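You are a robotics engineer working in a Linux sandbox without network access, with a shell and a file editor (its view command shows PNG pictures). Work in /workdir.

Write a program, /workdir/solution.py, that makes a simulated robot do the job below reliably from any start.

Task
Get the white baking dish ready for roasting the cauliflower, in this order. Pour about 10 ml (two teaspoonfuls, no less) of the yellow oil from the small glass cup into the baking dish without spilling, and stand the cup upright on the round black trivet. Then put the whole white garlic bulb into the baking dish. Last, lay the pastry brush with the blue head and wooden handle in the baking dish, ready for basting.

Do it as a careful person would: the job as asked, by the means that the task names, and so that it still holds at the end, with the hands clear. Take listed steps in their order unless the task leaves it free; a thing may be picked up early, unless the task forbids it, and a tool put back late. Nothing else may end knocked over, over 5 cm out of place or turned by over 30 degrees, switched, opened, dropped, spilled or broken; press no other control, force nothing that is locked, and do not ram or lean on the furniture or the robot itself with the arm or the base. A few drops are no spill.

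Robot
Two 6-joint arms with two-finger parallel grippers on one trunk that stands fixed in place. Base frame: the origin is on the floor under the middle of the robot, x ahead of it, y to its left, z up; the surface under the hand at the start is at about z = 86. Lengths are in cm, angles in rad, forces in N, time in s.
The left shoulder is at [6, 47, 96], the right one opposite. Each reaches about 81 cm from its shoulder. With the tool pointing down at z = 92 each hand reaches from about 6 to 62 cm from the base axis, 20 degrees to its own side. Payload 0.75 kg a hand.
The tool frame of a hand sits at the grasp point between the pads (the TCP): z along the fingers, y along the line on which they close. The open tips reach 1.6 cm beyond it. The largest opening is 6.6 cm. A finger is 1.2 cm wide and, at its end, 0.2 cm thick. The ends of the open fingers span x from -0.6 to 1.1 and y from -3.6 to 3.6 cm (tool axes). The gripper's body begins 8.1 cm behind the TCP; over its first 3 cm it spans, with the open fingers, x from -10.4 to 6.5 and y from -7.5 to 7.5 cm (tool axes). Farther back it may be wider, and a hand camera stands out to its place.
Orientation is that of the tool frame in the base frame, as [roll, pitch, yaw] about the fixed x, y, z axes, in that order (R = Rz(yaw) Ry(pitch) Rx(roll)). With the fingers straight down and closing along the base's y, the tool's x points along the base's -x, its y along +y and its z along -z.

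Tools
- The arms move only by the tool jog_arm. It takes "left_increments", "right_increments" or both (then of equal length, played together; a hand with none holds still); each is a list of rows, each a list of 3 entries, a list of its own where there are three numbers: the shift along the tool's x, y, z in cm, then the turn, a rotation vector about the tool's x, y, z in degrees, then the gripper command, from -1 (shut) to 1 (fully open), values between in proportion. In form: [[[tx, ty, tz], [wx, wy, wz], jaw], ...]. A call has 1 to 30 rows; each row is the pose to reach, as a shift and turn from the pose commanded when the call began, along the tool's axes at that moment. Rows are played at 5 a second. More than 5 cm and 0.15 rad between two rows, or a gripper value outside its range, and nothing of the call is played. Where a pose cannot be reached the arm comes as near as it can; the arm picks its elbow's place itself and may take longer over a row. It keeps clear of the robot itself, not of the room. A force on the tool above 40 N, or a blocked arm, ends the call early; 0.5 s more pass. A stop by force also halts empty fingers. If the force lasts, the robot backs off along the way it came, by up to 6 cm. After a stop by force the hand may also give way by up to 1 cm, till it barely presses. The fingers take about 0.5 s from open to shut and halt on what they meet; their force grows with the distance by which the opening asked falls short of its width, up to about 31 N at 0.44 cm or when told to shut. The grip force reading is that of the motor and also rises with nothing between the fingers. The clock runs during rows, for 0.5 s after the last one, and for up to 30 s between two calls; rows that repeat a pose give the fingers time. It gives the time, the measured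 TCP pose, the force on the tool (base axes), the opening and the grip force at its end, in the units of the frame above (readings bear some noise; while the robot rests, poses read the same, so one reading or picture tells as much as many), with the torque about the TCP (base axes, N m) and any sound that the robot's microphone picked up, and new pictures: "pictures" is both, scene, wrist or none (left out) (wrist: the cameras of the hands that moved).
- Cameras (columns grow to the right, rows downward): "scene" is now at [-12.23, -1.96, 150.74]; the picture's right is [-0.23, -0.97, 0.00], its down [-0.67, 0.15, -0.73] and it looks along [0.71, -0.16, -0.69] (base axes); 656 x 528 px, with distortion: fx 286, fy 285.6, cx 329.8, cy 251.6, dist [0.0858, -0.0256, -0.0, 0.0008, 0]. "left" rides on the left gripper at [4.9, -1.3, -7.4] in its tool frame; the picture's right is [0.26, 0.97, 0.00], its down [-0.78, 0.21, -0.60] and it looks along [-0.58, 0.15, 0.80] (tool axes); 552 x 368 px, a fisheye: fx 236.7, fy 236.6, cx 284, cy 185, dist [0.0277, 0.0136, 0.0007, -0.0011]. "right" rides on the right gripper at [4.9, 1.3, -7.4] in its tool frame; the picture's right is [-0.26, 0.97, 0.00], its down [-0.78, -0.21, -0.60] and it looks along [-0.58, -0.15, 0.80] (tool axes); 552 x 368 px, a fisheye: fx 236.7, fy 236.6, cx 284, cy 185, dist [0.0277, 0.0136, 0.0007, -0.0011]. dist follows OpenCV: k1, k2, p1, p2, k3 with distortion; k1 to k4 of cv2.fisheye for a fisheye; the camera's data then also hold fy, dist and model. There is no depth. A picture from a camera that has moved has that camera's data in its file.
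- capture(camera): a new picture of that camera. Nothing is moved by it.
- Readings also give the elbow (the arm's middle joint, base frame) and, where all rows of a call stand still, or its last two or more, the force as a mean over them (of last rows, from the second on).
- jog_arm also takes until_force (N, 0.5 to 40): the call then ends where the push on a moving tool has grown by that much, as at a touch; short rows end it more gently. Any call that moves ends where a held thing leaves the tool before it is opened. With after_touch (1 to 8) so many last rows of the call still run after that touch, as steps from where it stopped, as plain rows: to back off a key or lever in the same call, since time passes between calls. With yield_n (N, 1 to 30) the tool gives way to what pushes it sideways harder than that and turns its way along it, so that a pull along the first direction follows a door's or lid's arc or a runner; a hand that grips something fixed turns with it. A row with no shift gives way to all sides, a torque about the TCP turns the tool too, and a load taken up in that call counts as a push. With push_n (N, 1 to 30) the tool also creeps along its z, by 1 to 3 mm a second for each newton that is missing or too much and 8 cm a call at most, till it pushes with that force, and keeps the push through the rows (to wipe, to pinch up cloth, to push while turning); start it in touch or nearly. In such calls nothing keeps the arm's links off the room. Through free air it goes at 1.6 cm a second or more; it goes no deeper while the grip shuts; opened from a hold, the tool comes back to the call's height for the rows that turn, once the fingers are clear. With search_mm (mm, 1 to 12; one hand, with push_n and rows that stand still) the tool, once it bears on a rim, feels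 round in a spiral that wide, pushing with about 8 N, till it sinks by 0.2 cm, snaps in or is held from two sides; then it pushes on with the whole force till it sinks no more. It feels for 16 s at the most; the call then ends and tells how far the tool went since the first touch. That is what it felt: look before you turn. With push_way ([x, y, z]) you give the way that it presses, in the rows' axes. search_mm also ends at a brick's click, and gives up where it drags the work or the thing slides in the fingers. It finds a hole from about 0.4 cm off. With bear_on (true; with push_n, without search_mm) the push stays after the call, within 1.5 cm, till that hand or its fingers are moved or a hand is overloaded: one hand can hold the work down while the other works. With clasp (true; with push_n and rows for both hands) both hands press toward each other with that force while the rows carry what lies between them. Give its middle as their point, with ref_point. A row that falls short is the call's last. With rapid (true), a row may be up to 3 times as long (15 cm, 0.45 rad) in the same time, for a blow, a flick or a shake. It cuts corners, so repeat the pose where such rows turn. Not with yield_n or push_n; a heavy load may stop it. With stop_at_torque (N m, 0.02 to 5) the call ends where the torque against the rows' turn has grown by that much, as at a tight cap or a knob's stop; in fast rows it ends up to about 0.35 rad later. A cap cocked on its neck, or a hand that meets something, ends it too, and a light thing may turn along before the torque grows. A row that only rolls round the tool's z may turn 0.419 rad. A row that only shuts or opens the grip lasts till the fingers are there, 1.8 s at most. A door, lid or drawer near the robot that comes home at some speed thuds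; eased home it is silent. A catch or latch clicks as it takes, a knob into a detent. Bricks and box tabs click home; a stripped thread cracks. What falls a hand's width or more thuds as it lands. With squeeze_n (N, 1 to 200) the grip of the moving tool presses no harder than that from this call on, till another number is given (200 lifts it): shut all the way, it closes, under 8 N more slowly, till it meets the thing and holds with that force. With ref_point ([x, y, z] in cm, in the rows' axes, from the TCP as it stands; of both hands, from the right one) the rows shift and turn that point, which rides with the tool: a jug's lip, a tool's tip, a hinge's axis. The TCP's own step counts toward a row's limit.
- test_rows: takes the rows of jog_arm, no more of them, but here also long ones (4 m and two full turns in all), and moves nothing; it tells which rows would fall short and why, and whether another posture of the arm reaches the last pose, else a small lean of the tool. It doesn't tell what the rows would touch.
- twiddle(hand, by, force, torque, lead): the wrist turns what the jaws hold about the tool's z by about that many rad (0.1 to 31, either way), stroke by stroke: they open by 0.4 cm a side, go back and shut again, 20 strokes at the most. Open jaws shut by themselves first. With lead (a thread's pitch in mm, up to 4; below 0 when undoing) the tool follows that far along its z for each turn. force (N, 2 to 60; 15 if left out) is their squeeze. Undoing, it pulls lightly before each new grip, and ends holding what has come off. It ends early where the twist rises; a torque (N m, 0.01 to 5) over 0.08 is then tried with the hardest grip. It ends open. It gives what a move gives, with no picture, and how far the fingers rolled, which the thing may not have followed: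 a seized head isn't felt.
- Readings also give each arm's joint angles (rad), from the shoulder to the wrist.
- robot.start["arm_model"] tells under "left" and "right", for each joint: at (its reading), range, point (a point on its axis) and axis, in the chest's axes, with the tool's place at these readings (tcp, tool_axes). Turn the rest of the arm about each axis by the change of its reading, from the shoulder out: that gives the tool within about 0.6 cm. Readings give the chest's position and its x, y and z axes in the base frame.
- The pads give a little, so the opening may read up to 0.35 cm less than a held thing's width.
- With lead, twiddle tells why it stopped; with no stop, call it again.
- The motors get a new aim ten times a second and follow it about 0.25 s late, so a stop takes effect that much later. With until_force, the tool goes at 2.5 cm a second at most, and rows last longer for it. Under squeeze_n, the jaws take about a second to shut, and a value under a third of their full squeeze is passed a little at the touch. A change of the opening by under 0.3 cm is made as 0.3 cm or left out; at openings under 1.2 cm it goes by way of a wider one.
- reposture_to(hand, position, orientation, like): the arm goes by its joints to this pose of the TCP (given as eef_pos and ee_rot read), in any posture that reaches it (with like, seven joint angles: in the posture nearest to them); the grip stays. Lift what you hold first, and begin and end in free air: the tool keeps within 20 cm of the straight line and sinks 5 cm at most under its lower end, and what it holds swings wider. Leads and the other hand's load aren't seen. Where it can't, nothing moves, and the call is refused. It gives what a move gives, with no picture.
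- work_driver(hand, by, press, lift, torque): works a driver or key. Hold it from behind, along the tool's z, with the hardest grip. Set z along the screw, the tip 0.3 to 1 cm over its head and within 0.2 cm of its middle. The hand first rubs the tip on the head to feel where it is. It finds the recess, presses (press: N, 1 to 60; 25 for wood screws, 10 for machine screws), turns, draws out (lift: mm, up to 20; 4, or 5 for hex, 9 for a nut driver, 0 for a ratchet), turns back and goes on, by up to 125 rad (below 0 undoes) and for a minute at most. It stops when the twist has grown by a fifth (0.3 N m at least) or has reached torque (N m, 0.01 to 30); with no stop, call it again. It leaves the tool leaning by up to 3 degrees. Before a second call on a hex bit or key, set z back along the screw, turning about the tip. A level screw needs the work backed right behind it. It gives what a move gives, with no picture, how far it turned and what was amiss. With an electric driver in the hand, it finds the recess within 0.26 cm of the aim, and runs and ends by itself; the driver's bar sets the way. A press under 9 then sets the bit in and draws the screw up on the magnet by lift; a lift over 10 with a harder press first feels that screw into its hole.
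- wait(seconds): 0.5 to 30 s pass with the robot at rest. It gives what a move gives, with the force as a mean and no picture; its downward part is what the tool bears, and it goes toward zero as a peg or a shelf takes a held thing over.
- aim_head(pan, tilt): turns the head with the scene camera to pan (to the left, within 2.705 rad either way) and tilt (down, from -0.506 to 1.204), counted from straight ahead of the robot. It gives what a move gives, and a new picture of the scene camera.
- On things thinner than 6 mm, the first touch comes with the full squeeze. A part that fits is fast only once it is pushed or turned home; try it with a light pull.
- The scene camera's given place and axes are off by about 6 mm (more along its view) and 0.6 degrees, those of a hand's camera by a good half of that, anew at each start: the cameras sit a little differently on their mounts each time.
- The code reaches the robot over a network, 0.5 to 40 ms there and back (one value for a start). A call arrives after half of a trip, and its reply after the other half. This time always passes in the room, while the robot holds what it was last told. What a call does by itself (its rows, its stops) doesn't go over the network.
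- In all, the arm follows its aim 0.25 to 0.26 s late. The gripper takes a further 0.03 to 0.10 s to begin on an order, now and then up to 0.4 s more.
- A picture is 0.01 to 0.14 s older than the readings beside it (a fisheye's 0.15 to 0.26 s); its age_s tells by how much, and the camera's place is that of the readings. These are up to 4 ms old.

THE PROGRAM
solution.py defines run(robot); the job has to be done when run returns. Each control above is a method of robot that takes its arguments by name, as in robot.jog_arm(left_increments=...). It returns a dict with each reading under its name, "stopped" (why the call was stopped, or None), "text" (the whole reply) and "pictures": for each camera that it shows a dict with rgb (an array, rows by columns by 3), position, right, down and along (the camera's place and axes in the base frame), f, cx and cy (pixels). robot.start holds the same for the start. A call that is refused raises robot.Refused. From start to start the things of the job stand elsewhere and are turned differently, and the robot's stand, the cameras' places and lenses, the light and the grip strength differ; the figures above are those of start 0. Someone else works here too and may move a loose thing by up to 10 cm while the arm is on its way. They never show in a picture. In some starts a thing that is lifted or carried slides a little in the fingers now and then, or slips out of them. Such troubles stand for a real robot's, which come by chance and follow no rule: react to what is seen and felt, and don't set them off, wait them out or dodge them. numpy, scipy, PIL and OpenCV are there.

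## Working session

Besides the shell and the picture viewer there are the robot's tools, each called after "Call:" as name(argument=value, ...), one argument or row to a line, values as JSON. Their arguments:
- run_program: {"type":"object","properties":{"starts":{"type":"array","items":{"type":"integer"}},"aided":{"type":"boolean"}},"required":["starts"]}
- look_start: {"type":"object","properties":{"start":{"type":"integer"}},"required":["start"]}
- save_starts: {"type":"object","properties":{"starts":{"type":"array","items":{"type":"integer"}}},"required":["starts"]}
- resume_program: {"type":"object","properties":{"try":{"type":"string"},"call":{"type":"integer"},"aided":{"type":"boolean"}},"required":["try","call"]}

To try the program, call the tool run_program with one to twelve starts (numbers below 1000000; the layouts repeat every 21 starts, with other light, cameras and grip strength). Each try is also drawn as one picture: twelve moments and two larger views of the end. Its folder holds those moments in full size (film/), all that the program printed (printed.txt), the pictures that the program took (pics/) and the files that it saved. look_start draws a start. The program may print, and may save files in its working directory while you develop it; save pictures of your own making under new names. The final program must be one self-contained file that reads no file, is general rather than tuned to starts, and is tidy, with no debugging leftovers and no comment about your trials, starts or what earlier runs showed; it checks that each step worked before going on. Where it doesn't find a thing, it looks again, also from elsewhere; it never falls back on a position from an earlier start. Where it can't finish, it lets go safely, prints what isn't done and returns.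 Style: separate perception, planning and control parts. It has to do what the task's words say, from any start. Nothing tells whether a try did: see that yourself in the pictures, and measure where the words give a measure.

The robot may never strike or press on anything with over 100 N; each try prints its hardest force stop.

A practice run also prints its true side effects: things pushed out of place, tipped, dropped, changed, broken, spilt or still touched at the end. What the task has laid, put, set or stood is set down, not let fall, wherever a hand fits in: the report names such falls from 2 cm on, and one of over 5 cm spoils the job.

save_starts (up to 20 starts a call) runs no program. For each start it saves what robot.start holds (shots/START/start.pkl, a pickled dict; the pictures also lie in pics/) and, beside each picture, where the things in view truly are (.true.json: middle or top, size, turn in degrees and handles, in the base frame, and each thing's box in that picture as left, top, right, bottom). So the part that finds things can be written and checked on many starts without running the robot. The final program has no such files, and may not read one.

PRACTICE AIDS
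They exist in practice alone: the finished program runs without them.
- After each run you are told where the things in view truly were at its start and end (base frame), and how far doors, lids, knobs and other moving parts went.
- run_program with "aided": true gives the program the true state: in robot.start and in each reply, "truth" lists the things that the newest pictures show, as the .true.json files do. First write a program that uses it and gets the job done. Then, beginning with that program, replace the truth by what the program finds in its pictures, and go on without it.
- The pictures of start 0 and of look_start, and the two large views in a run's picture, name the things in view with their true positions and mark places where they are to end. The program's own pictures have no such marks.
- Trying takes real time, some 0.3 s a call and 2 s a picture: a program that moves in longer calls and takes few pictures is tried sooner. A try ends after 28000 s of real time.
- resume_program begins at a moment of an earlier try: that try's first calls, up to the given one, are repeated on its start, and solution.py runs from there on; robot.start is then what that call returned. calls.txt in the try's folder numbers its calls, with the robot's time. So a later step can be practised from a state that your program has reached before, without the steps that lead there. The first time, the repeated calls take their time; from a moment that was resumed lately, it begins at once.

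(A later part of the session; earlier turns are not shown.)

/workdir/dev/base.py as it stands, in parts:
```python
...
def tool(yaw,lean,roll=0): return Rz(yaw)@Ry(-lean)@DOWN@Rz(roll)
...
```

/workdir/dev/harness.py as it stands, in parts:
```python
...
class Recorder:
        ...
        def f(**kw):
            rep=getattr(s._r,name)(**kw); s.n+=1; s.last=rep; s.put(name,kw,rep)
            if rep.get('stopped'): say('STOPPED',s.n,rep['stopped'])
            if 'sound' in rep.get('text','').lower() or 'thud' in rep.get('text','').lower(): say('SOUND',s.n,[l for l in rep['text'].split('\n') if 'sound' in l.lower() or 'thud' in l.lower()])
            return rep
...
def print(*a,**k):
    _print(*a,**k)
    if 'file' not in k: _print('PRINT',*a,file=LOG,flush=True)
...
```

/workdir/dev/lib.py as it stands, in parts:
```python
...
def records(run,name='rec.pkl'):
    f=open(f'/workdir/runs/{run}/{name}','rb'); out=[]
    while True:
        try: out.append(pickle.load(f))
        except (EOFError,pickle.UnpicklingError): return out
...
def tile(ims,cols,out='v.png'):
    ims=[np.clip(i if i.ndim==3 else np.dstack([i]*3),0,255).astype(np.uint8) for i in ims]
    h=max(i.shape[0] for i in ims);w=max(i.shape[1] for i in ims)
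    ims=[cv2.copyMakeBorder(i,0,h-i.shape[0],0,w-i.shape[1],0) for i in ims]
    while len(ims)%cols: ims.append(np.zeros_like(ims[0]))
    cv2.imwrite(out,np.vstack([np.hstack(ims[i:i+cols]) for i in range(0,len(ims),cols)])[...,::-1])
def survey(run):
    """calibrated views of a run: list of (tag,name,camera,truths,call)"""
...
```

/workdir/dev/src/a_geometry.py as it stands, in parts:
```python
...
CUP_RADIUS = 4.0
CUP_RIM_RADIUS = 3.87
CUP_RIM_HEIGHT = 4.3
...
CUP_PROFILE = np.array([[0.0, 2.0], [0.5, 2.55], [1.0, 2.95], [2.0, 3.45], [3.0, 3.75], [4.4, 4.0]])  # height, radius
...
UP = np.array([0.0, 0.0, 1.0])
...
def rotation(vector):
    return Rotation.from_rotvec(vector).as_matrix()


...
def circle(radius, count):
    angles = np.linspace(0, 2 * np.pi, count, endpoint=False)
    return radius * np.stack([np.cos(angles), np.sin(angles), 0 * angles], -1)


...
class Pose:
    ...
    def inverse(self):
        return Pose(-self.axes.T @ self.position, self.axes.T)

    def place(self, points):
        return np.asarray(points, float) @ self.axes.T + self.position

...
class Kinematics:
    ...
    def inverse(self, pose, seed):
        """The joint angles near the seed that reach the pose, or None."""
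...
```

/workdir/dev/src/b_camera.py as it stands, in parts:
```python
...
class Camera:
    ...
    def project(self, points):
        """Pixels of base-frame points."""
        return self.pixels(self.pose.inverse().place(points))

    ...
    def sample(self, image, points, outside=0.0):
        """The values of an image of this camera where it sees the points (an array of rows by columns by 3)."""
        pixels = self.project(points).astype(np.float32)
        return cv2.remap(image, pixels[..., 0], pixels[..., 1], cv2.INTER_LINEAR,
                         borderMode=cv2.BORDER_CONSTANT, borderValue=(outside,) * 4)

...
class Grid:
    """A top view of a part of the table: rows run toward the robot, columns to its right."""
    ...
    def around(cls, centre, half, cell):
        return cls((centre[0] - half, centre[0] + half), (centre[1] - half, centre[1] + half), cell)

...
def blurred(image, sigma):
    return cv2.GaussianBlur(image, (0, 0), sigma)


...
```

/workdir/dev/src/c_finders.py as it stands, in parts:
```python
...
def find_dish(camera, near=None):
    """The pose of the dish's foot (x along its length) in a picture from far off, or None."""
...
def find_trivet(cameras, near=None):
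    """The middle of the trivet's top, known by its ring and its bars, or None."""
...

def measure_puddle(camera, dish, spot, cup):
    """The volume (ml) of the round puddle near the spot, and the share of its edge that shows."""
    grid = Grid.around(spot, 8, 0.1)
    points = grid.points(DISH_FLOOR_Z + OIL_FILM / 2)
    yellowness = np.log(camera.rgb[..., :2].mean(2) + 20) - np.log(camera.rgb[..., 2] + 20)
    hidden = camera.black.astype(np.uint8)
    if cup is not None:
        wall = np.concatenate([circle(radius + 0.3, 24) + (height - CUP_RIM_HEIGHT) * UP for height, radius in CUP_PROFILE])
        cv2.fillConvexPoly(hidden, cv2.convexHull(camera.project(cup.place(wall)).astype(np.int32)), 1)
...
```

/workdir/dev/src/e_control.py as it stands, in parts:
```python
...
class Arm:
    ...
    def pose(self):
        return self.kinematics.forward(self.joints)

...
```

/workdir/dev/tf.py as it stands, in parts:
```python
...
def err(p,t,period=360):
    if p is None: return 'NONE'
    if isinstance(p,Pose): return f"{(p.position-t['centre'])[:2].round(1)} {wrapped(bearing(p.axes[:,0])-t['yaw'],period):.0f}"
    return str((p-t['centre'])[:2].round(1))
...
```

View /workdir/runs/015_start15/film.png

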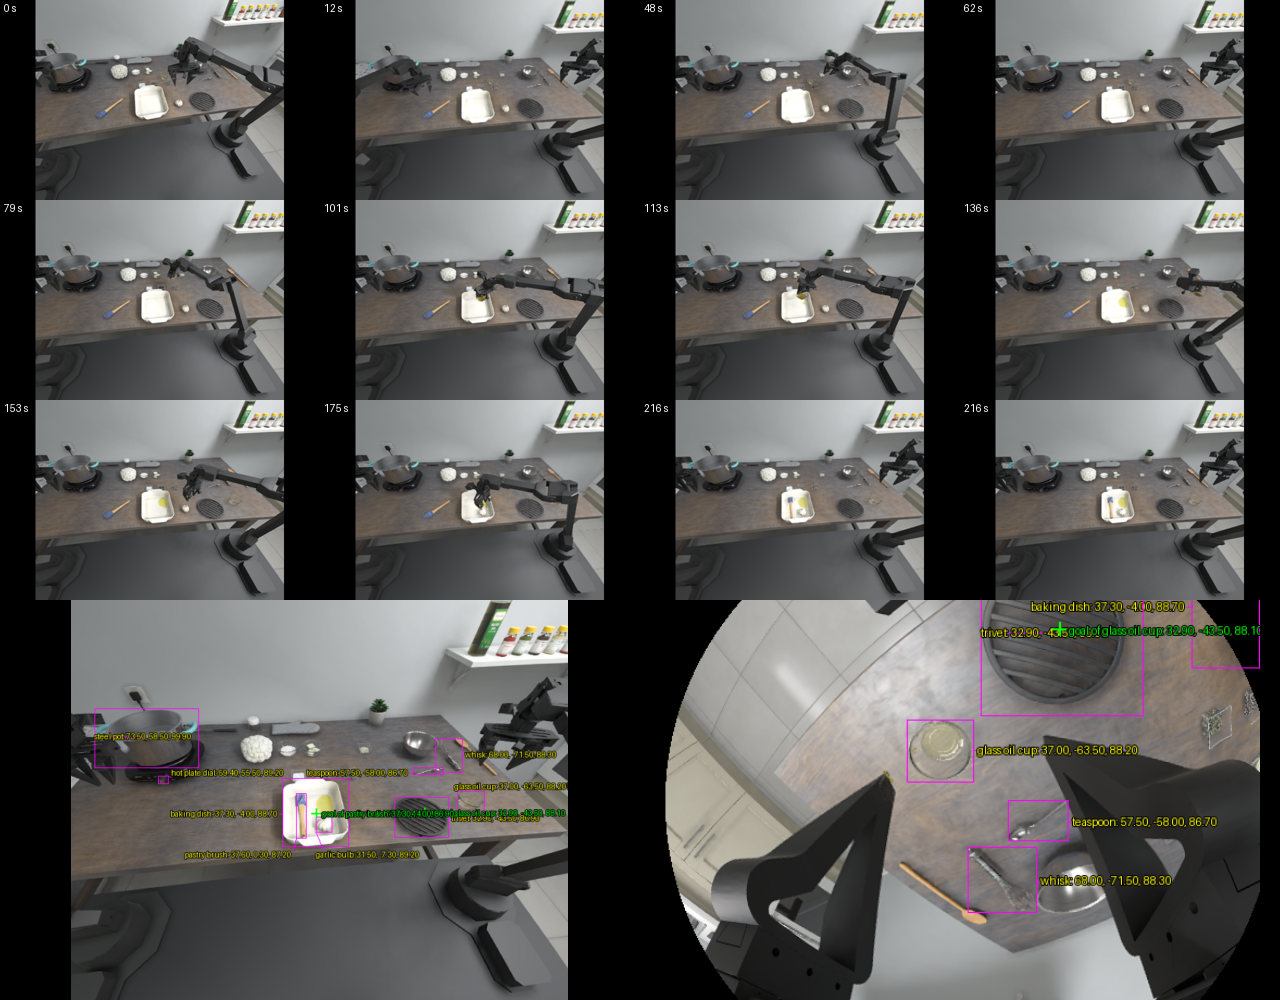

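```bash
cd /workdir/dev; cat >> lib.py <<'E'
def finds(run):
    return records(run,'finds.pkl')
def dots(im,c,pts,col=(255,0,0),s=1):
    for u in c.project(pts): cv2.circle(im,(int(u[0]*s),int(u[1]*s)),1,col,-1)
def label(im,t): cv2.putText(im,str(t),(5,22),0,0.7,(255,0,0),2); return im
E
cat > t.py <<'E'
from lib import *
run='015_start15'; V=survey(run); F={f[1]:f for f in finds(run) if f[0]=='find_held_cup'}; ims=[]
for t,n,c,T,call in V:
    if call in F and call in (47,51,54,57,63,78,81,87,95):
        im=c.rgb.copy(); r=F[call][5]
        if r is not None: dots(im,c,Pose(*r).place(circle(CUP_RIM_RADIUS,30)))
        ims.append(label(im,call)[:300,30:530])
for t,n,c,T,call in V:
    if n=='scene' and call in (82,88,91):
        u=c.project(np.array(T['baking dish']['centre'])).astype(int); ims.append(label(cv2.resize(c.rgb[u[1]-60:u[1]+40,u[0]-80:u[0]+86],None,fx=3,fy=3,interpolation=cv2.INTER_CUBIC),call))
tile(ims,3)
E
python t.py
```

```text
(no output)
```

View /workdir/dev/v.png

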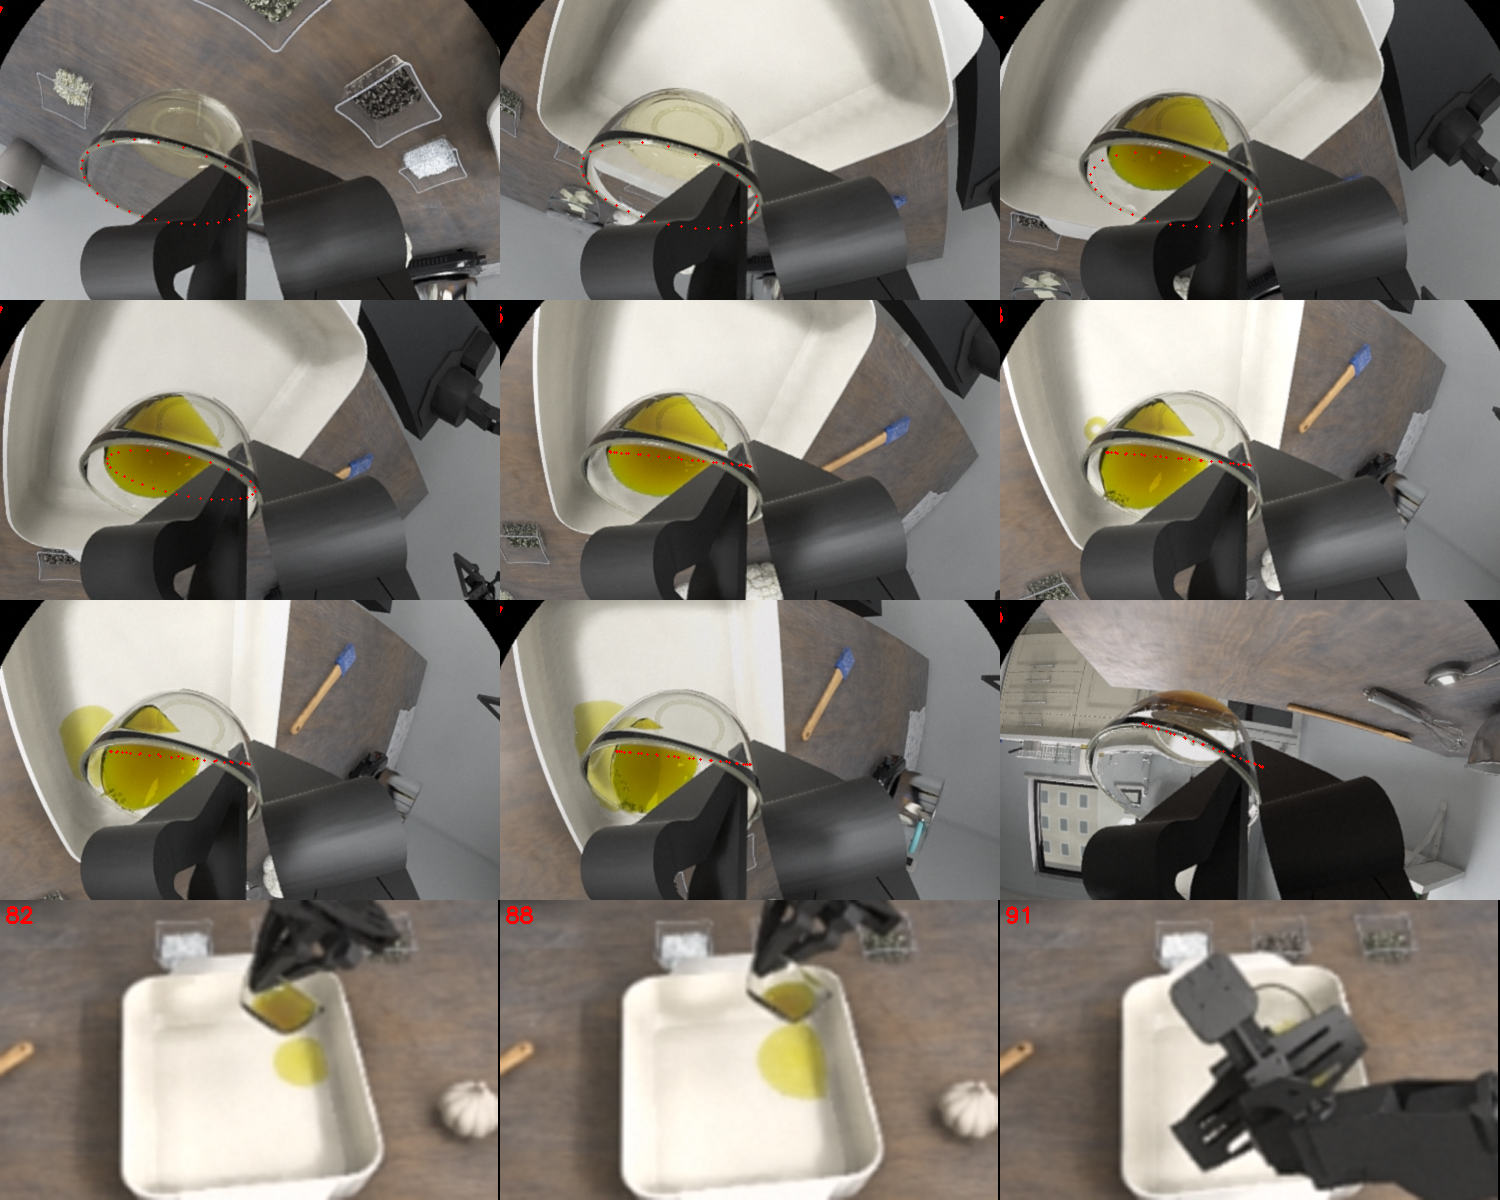

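```bash
cd /workdir/dev; cat > held.py <<'E'
from lib import *
def cup_edges(eye,prof=CUP_PROFILE,R=CUP_RIM_RADIUS,bead=0.17):
    """Points of the cup's outline as seen from the eye (cup frame), and the direction across the outline at each."""
    ways=circle(1.0,48); rim=R*ways
    across=np.cross(np.cross(UP,ways),rim-eye); across/=np.linalg.norm(across,axis=1,keepdims=True)
    points,normals=[rim+bead*across,rim-bead*across],[across,across]
    h=np.linspace(0.05,3.8,16); r=np.interp(h,*prof.T); slope=(np.interp(h+.25,*prof.T)-np.interp(h-.25,*prof.T))/(h+.25-np.maximum(h-.25,0)); z=h-CUP_RIM_HEIGHT
    cos=(r+slope*(eye[2]-z))/np.hypot(*eye[:2]); ok=np.abs(cos)<1
    for s in (1,-1):
        a=math.atan2(eye[1],eye[0])+s*np.arccos(cos[ok]); w=np.c_[np.cos(a),np.sin(a),0*a]
        points.append(w*r[ok,None]+z[ok,None]*UP); n=w-slope[ok,None]*UP; normals.append(n/np.linalg.norm(n,axis=1,keepdims=True))
    return np.concatenate(points),np.concatenate(normals)
if __name__=='__main__':
    run='015_start15'; V=survey(run); F={f[1]:f for f in finds(run) if f[0]=='find_held_cup'}; ims=[]
    c0=[v[2] for v in V if v[4]==47][0]; held=c0.tool.inverse()@Pose(*F[47][4][0])
    for t,n,c,T,call in V:
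        if call in (47,51,63,95):
            im=cv2.resize(c.rgb,None,fx=3,fy=3,interpolation=cv2.INTER_CUBIC); cup=c.tool@held
            p,nn=cup_edges(cup.inverse().place(c.pose.position)); dots(im,c,cup.place(p),s=3)
            ims.append(im[220:780,280:1000])
    tile(ims,2)
E
python held.py
```

```text
(no output)
```

View /workdir/dev/v.png

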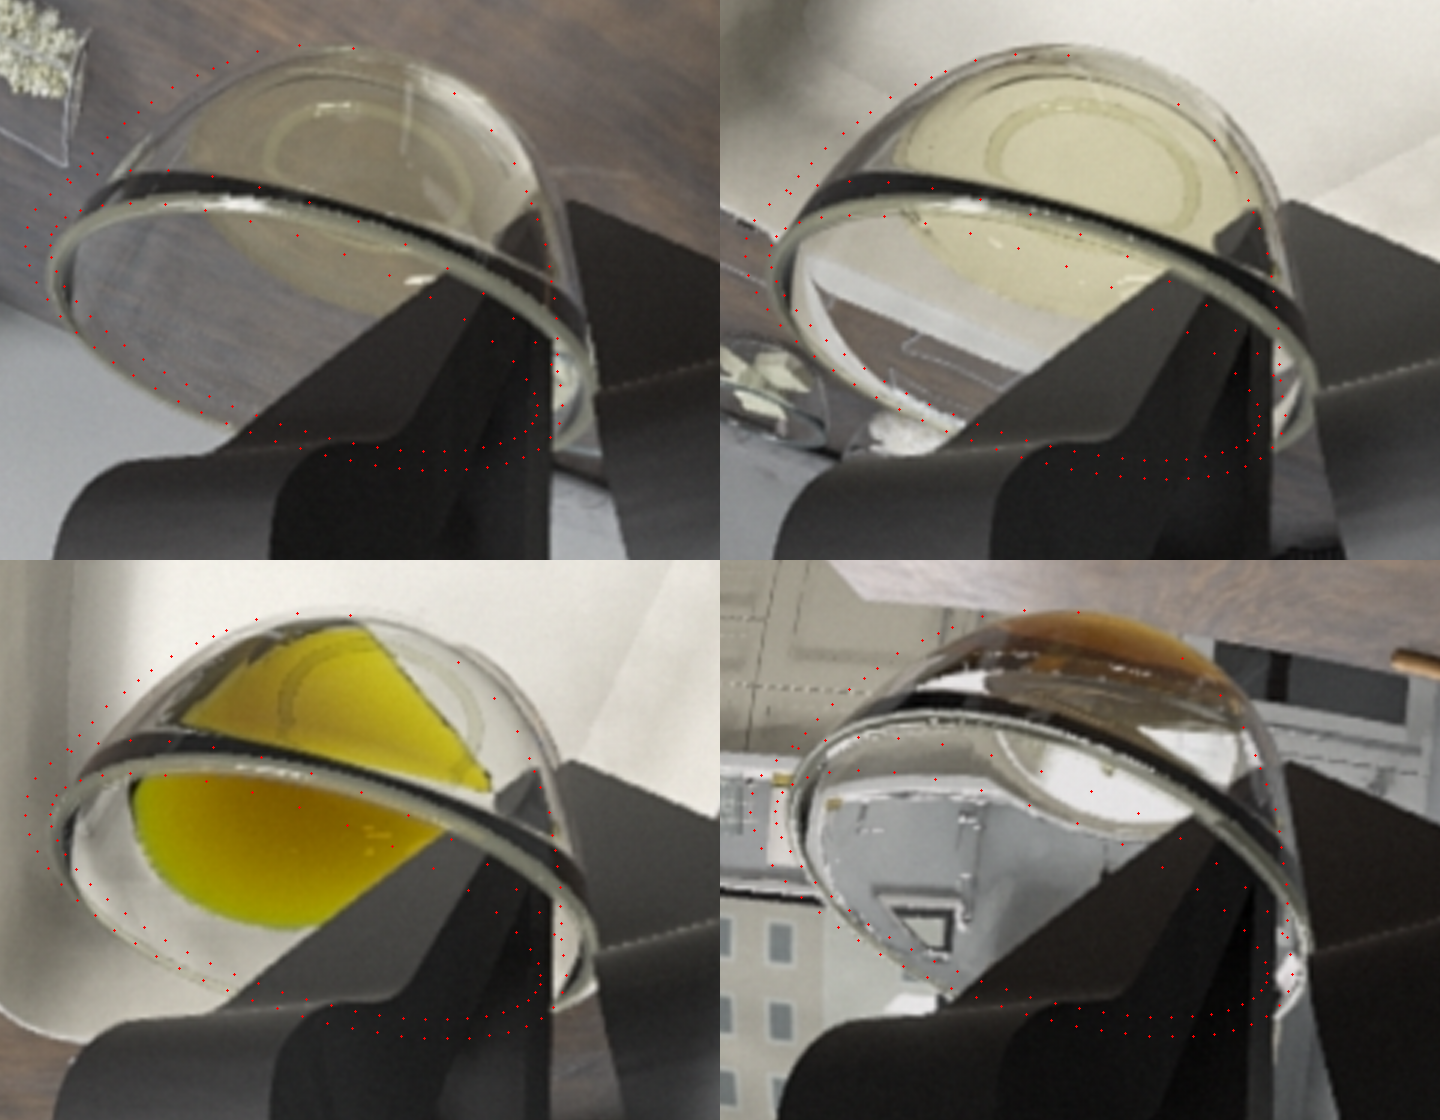

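```bash
cd /workdir/dev; cat > held.py <<'E'
from lib import *
def cup_outline(eye):
    """Points on the edges of the cup as seen from the eye (cup frame), the way across the edge at each,
    and which of them lie on the near side of the rim, where a light band borders on a dark one."""
    ways = circle(1.0, 48)
    across = np.cross(ways * CUP_RADIUS - eye, np.cross(UP, ways))
    across *= np.sign((across * ways).sum(1, keepdims=True)) / np.linalg.norm(across, axis=1, keepdims=True)
    heights = np.linspace(0.3, 3.6, 14)
    radii, above, below = (np.interp(heights + step, *CUP_PROFILE.T) for step in (0, 0.25, -0.25))
    slopes, levels = 2 * (above - below), heights - CUP_RIM_HEIGHT
    spread = np.arccos(np.clip((radii + slopes * (eye[2] - levels)) / np.hypot(*eye[:2]), -1, 1))
    points, normals = [ways * CUP_RADIUS, ways * (CUP_RADIUS - 0.28)], [across, across]
    for angles in (math.atan2(eye[1], eye[0]) + side * spread for side in (1, -1)):
        points.append(np.c_[radii * np.cos(angles), radii * np.sin(angles), levels])
        normals.append(np.c_[np.cos(angles), np.sin(angles), -slopes] / np.hypot(1, slopes)[:, None])
    near = np.flatnonzero(ways @ eye > 0.55 * np.hypot(*eye[:2]))
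    return np.concatenate(points), np.concatenate(normals), near

SP=np.array([6,9,0.6,0.25,0.5])
def find_held_cup(camera, expected, seed=0,N=1200):
    """The pose of the held cup's rim, which may have swung about its pinched wall or slid; None if not seen."""
    shade = blurred(np.log(camera.rgb[..., :2].mean(2) + 15), 0.8)
    pinch = np.array([0, CUP_RIM_RADIUS, -1.0])
    points, across, near = cup_outline(expected.inverse().place(camera.pose.position))

    def score(changes, depth):
        swings = rotation(np.radians(np.c_[changes[:, :2], np.zeros(len(changes))]))
        inner, outer = (camera.sample(shade, expected.place(np.einsum("nij,pj->npi", swings, points + way * depth * across - pinch)
                        + pinch + changes[:, None, 2:])) for way in (-1, 1))
        steps = inner - outer
        return (np.tanh(np.abs(steps) / 0.2).mean(1) + np.tanh(steps[:, near] / 0.7).mean(1)) / 2 - 0.004*((changes/SP)**2).sum(1)

    chance, changes, spread = np.random.default_rng(seed), np.zeros((1, 5)), SP
    for depth in (0.16, 0.14, 0.12, 0.1, 0.08, 0.07, 0.07):
        changes = np.r_[changes, changes[chance.integers(len(changes), size=N)] + spread * chance.normal(size=(N, 5))]
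        scores = score(changes, depth)
        changes, spread = changes[np.argsort(-scores)[:25]], spread * 0.55
    swing = rotation(np.radians([*changes[0, :2], 0]))
    return expected @ Pose(pinch + changes[0, 2:] - swing @ pinch, swing), changes[0], scores.max()
if __name__=='__main__':
    run='015_start15'; V=survey(run); F={f[1]:f for f in finds(run) if f[0]=='find_held_cup'}; ims=[]
    c0=[v[2] for v in V if v[4]==47][0]; held=c0.tool.inverse()@Pose(*F[47][4][0])
    for t,n,c,T,call in V:
        if call in F:
            im=cv2.resize(c.rgb,None,fx=3,fy=3,interpolation=cv2.INTER_CUBIC); t0=time.time(); cup,ch,qq=find_held_cup(c,c.tool@held)
            print(call,ch,round(qq,2),find_held_cup(c,c.tool@held,1)[1],'tilt',round(math.degrees(math.acos(cup.axes[2,2]))),T['glass oil cup']['tilt'],cup.place([0,0,-2.1])-T['glass oil cup']['centre'],round(time.time()-t0,1))
            p,nn,_=cup_outline(cup.inverse().place(c.pose.position)); dots(im,c,cup.place(p),s=3)
            if call in (47,51,63,95): ims.append(im[220:780,280:1000])
    tile(ims,2)
E
python held.py
```

```text
47 [-4.66  0.32  0.26  0.34 -0.23] 0.68 [-4.62  2.41  0.12  0.34 -0.28] tilt 5 4 [-0.12  0.41  0.1 ] 0.5
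51 [-3.49  3.46  0.12  0.28 -0.49] 0.76 [-3.49  3.33  0.1   0.29 -0.46] tilt 3 2 [-0.34  0.12 -0.26] 0.5
54 [-4.24  2.24  0.18  0.34 -0.44] 0.71 [-4.31  2.13  0.18  0.34 -0.43] tilt 26 26 [-0.29  0.11 -0.2 ] 0.5
57 [-4.57  2.58  0.15  0.19 -0.44] 0.69 [-4.01  2.85  0.16  0.21 -0.43] tilt 33 33 [-0.26  0.16 -0.12] 0.4
60 [-4.01  2.51  0.19  0.28 -0.45] 0.69 [-4.04  2.6   0.19  0.28 -0.45] tilt 28 27 [-0.31  0.22 -0.23] 0.4
63 [-3.85  2.53  0.24  0.22 -0.5 ] 0.69 [-3.97  2.5   0.21  0.23 -0.48] tilt 30 29 [-0.24  0.2  -0.23] 0.4
66 [-5.29  0.08  0.19  0.31 -0.31] 0.69 [-5.25 -0.23  0.21  0.29 -0.31] tilt 29 30 [-0.21  0.18  0.08] 0.4
69 [-4.    2.27  0.16  0.19 -0.45] 0.68 [-3.84  2.33  0.13  0.21 -0.42] tilt 32 32 [-0.26  0.24 -0.19] 0.4
72 [-1.07  2.5   0.46  0.15 -0.6 ] 0.69 [-1.11  2.4   0.48  0.13 -0.62] tilt 42 39 [-0.12  0.53 -0.37] 0.4
75 [-3.    2.44  0.27  0.21 -0.51] 0.68 [-2.63  2.22  0.25  0.28 -0.44] tilt 43 42 [-0.24  0.37 -0.28] 0.5
78 [-2.17  2.48  0.3   0.22 -0.55] 0.67 [-1.93  2.76  0.27  0.25 -0.53] tilt 49 46 [-0.27  0.42 -0.21] 0.4
81 [-3.4   2.75  0.25  0.21 -0.5 ] 0.66 [-3.35  2.43  0.26  0.22 -0.49] tilt 53 52 [-0.3   0.33 -0.17] 0.4
84 [-3.07  3.14  0.26  0.18 -0.56] 0.66 [-3.08  3.1   0.26  0.17 -0.55] tilt 56 54 [-0.32  0.37 -0.23] 0.4
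87 [-6.21  0.98  0.2   0.18 -0.45] 0.69 [-6.16  1.06  0.21  0.19 -0.45] tilt 56 57 [-0.13  0.1  -0.14] 0.4
95 [-4.   -8.36  0.42  0.14 -0.4 ] 0.69 [-3.96 -8.6   0.41  0.13 -0.37] tilt 41 39 [0.08 0.1  0.21] 0.4
98 [-3.97 -7.73  0.47  0.18 -0.43] 0.69 [-3.83 -7.62  0.46  0.18 -0.43] tilt 42 41 [0.1  0.09 0.12] 0.5
```

View /workdir/dev/v.png

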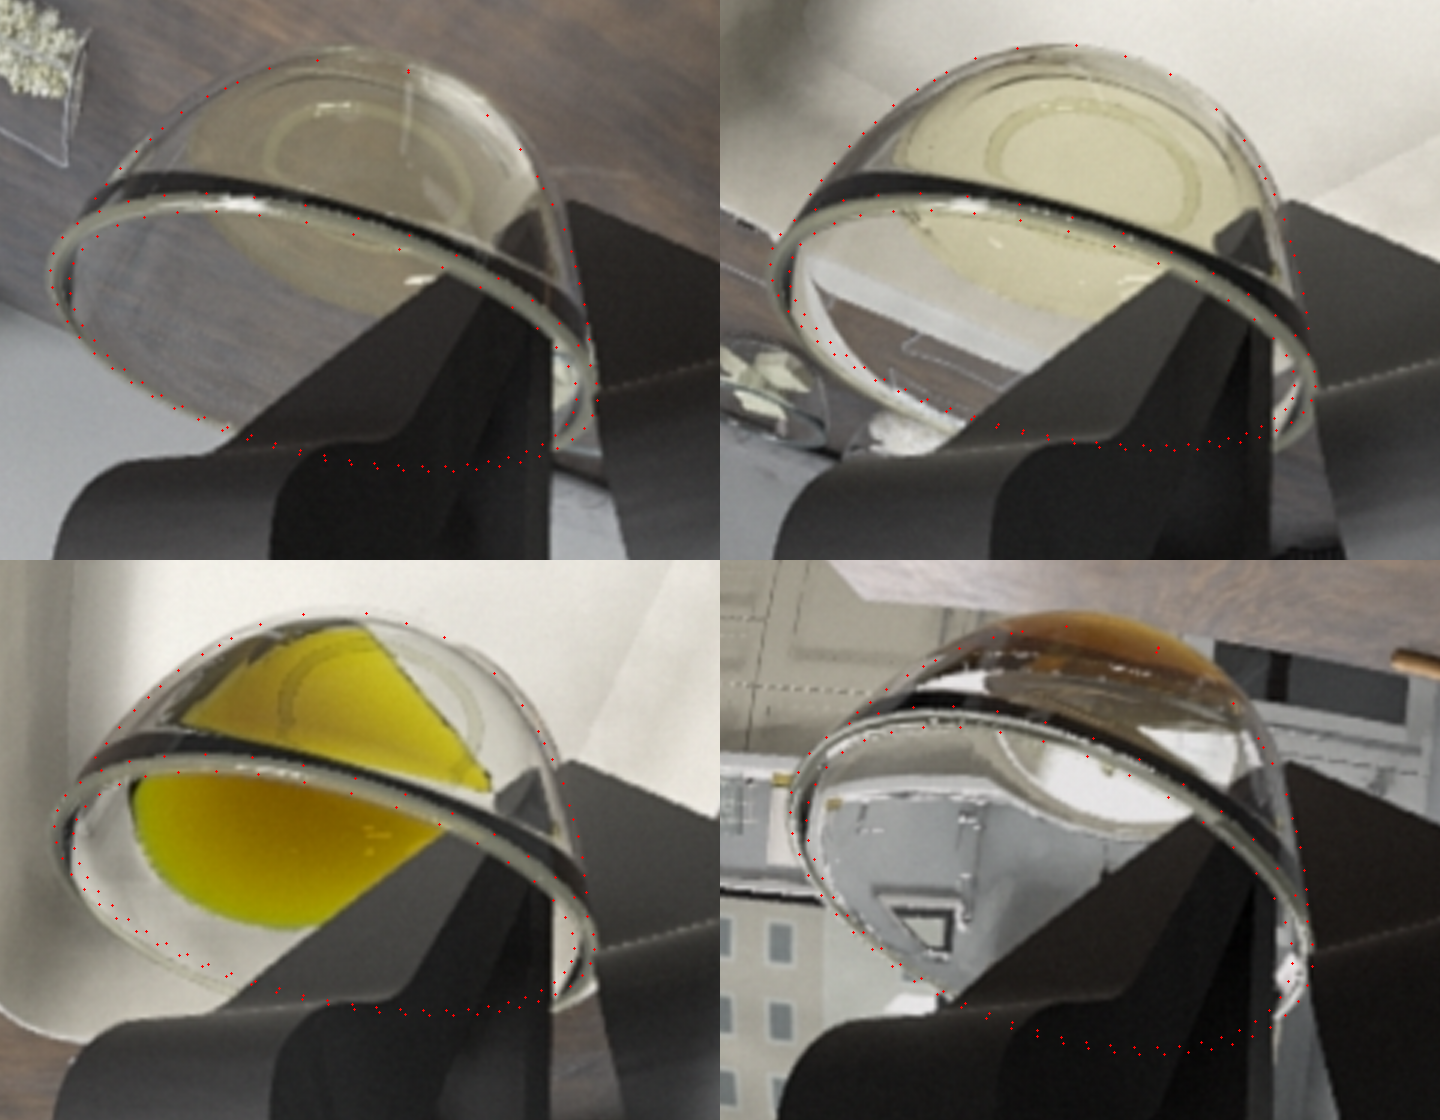

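```bash
cd /workdir/dev; python - <<'E'
s=open('src/c_finders.py').read()
a=s.index('def find_held_cup'); b=s.index('def measure_puddle')
s=s[:a]+'''def cup_outline(eye):
    """Points on the cup's edges as the eye sees them (all in the cup's frame), the way across the edge at each,
    and which of them lie on the near side of the rim, where a light band borders on a dark one."""
    ways = circle(1.0, 48)
    across = np.cross(ways * CUP_RADIUS - eye, np.cross(UP, ways))
    across *= np.sign((across * ways).sum(1, keepdims=True)) / np.linalg.norm(across, axis=1, keepdims=True)
    heights = np.linspace(0.3, 3.6, 14)
    radii, above, below = (np.interp(heights + step, *CUP_PROFILE.T) for step in (0, 0.25, -0.25))
    slopes, levels = 2 * (above - below), heights - CUP_RIM_HEIGHT
    spread = np.arccos(np.clip((radii + slopes * (eye[2] - levels)) / np.hypot(*eye[:2]), -1, 1))
    points, normals = [ways * CUP_RADIUS, ways * (2 * CUP_RIM_RADIUS - CUP_RADIUS)], [across, across]
    for angles in (math.atan2(eye[1], eye[0]) + side * spread for side in (1, -1)):
        points.append(np.c_[radii * np.cos(angles), radii * np.sin(angles), levels])
        normals.append(np.c_[np.cos(angles), np.sin(angles), -slopes] / np.hypot(1, slopes)[:, None])
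    return np.concatenate(points), np.concatenate(normals), np.flatnonzero(ways @ eye > 0.55 * np.hypot(*eye[:2]))


def find_held_cup(camera, expected):
    """The pose of the held cup's rim, which may have swung about its pinched wall or slid; None if not seen."""
    shade = blurred(np.log(camera.rgb[..., :2].mean(2) + 15), 0.8)
    pinch, usual = np.array([0, CUP_RIM_RADIUS, -1.0]), np.array([6, 9, 0.6, 0.25, 0.5])
    points, across, near = cup_outline(expected.inverse().place(camera.pose.position))

    def swings(changes):
        return rotation(np.radians(changes[:, :3] * [1, 1, 0]))

    def score(changes, depth):
        inner, outer = (np.einsum("nij,pj->npi", swings(changes), points + way * depth * across - pinch)
                        + pinch + changes[:, None, 2:] for way in (-1, 1))
        steps = camera.sample(shade, expected.place(inner)) - camera.sample(shade, expected.place(outer))
        fit = (np.tanh(np.abs(steps) / 0.2).mean(1) + np.tanh(steps[:, near] / 0.7).mean(1)) / 2
        return fit - 0.004 * ((changes / usual) ** 2).sum(1)

    chance, changes, spread = np.random.default_rng(0), np.zeros((1, 5)), usual
    for depth in (0.16, 0.14, 0.12, 0.1, 0.08, 0.07, 0.07):
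        tries = changes[chance.integers(len(changes), size=1200)] + spread * chance.normal(size=(1200, 5))
        changes = np.r_[changes, tries]
        scores = score(changes, depth)
        changes, spread = changes[np.argsort(-scores)[:25]], spread * 0.55
    swing = swings(changes)[0]
    return expected @ Pose(pinch + changes[0, 2:] - swing @ pinch, swing) if scores.max() > 0.52 else None


'''+s[b:]
open('src/c_finders.py','w').write(s)
E
cat > t.py <<'E'
from tf import *
run='015_start15'; V=survey(run); F={f[1]:f for f in finds(run) if f[0]=='find_held_cup'}; ims=[]
c0=[v[2] for v in V if v[4]==47][0]; held=c0.tool.inverse()@Pose(*F[47][4][0]); dish=find_dish(V[0][2])
for t,n,c,T,call in V:
    if call in F: cup=find_held_cup(c,c.tool@held)
    if 72<=call<=88:
        lip=cup.position+circle(4,72)@cup.axes.T; lip=lip[lip[:,2].argmin()]
        print(call,n,lip,measure_puddle(c,dish,lip,cup))
        if call>=81:
            g=Grid.around(lip,8,.06); y=np.log(c.rgb[...,:2].mean(2)+20)-np.log(c.rgb[...,2]+20); ims+=[c.sample(c.rgb,g.points(86.7)),c.sample(y,g.points(86.7))*255]
    if n=='scene' or call>94 and call<107: print(call,t,n,'triv',err(find_trivet([c]),T['trivet']),PK)
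tile(ims,6)
E
python t.py
```

```text
4 cal scene triv [-0.1 -0.2] [0.61, 0.36, 0.27]
35 oil/update_dish/seek/viewpoints scene triv [-0.1 -0.2] [0.62, 0.36, 0.27]
36 oil/update_trivet/seek/viewpoints scene triv [-0.1 -0.2] [0.62, 0.35, 0.27]
37 oil/take_cup/seek_closely/seek/viewpoints scene triv [-0.1 -0.2] [0.62, 0.36, 0.27]
48 oil/pour/obstacles scene triv [-0.1 -0.2] [0.61, 0.27, 0.27]
49 oil/pour/update_dish/seek/viewpoints scene triv [-0.1 -0.2] [0.61, 0.28, 0.27]
52 oil/pour/update_dish/seek/viewpoints scene triv [-0.1 -0.2] [0.61, 0.37, 0.27]
55 oil/pour scene triv [-0.1 -0.2] [0.61, 0.36, 0.26]
58 oil/pour scene triv [-0.1 -0.2] [0.61, 0.36, 0.26]
61 oil/pour scene triv [-0.1 -0.2] [0.61, 0.36, 0.26]
64 oil/pour scene triv [-0.1 -0.2] [0.61, 0.36, 0.26]
67 oil/pour scene triv [-0.1 -0.2] [0.61, 0.37, 0.27]
70 oil/pour scene triv [-0.1 -0.2] [0.61, 0.36, 0.27]
72 right [40.11 -9.95 96.09] (0.0, 0.0)
73 scene [40.11 -9.95 96.09] (0.0, 0.0)
73 oil/pour scene triv [-0.1 -0.2] [0.61, 0.36, 0.26]
75 right [ 40.59 -10.17  96.41] (0.0, 0.0)
76 scene [ 40.59 -10.17  96.41] (0.0, 0.0)
76 oil/pour scene triv [-0.1 -0.2] [0.61, 0.33, 0.27]
78 right [ 41.23 -10.08  96.02] (np.float64(0.09697053414695934), 0.6145572066307068)
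79 scene [ 41.23 -10.08  96.02] (np.float64(0.9534089431714111), 0.6323850154876709)
79 oil/pour scene triv [-0.1 -0.2] [0.61, 0.27, 0.25]
81 right [41.63 -9.99 95.36] (np.float64(0.04682777015255349), 0.3622751533985138)
82 scene [41.63 -9.99 95.36] (np.float64(6.391558840911375), 0.2752149999141693)
82 oil/pour scene triv [-0.1 -0.2] [0.61, 0.27, 0.23]
84 right [ 41.96 -10.18  95.39] (np.float64(0.9534089431714113), 0.22368672490119934)
85 scene [ 41.96 -10.18  95.39] (np.float64(10.297763727348912), 0.20916396379470825)
85 oil/pour scene triv [-0.1 -0.2] [0.61, 0.27, 0.23]
87 right [ 42.6  -10.59  95.93] (np.float64(3.9593005020893934), 0.1588796228170395)
88 scene [ 42.6  -10.59  95.93] (np.float64(15.378479289082081), 0.2041025161743164)
88 oil/pour scene triv [-0.1 -0.2] [0.61, 0.27, 0.25]
91 oil/stand_cup/obstacles scene triv [  4.4 -22. ] [0.38, 0.36, 0.27]
92 oil/stand_cup/update_trivet/seek/viewpoints scene triv [  4.4 -22. ] [0.37, 0.36, 0.27]
95 oil/stand_cup/look_at_held_cup right triv NONE [0.17, 0.13, 0.13]
96 oil/stand_cup scene triv [-0.1 -0.2] [0.6, 0.36, 0.27]
98 oil/stand_cup/look_at_held_cup right triv NONE [0.16, 0.13]
100 oil/stand_cup right triv NONE [0.18]
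103 oil/stand_cup right triv NONE [0.16, 0.13]
105 oil/stand_cup right triv NONE [0.15]
107 garlic/seek_closely/seek/viewpoints scene triv [-0.1 -0.2] [0.61, 0.36, 0.27]
110 garlic/update_dish/seek/viewpoints scene triv [-0.1 -0.2] [0.61, 0.27, 0.23]
118 garlic/carry_to_dish/update_dish/seek/viewpoints scene triv [-0.1 -0.2] [0.61, 0.32, 0.27]
120 garlic/carry_to_dish/update_dish/seek/viewpoints scene triv [-0.1 -0.2] [0.61, 0.36, 0.27]
129 brush/seek/viewpoints scene triv [-0.1 -0.2] [0.61, 0.36, 0.27]
130 brush/update_dish/seek/viewpoints scene triv [-0.1 -0.2] [0.61, 0.36, 0.27]
139 brush/carry_to_dish/update_dish/seek/viewpoints scene triv [-0.1 -0.2] [0.61, 0.36, 0.24]
142 brush/carry_to_dish/update_dish/seek/viewpoints scene triv [-0.1 -0.2] [0.62, 0.37, 0.26]
151 brush scene triv [-0.1 -0.2] [0.62, 0.36, 0.27]
```

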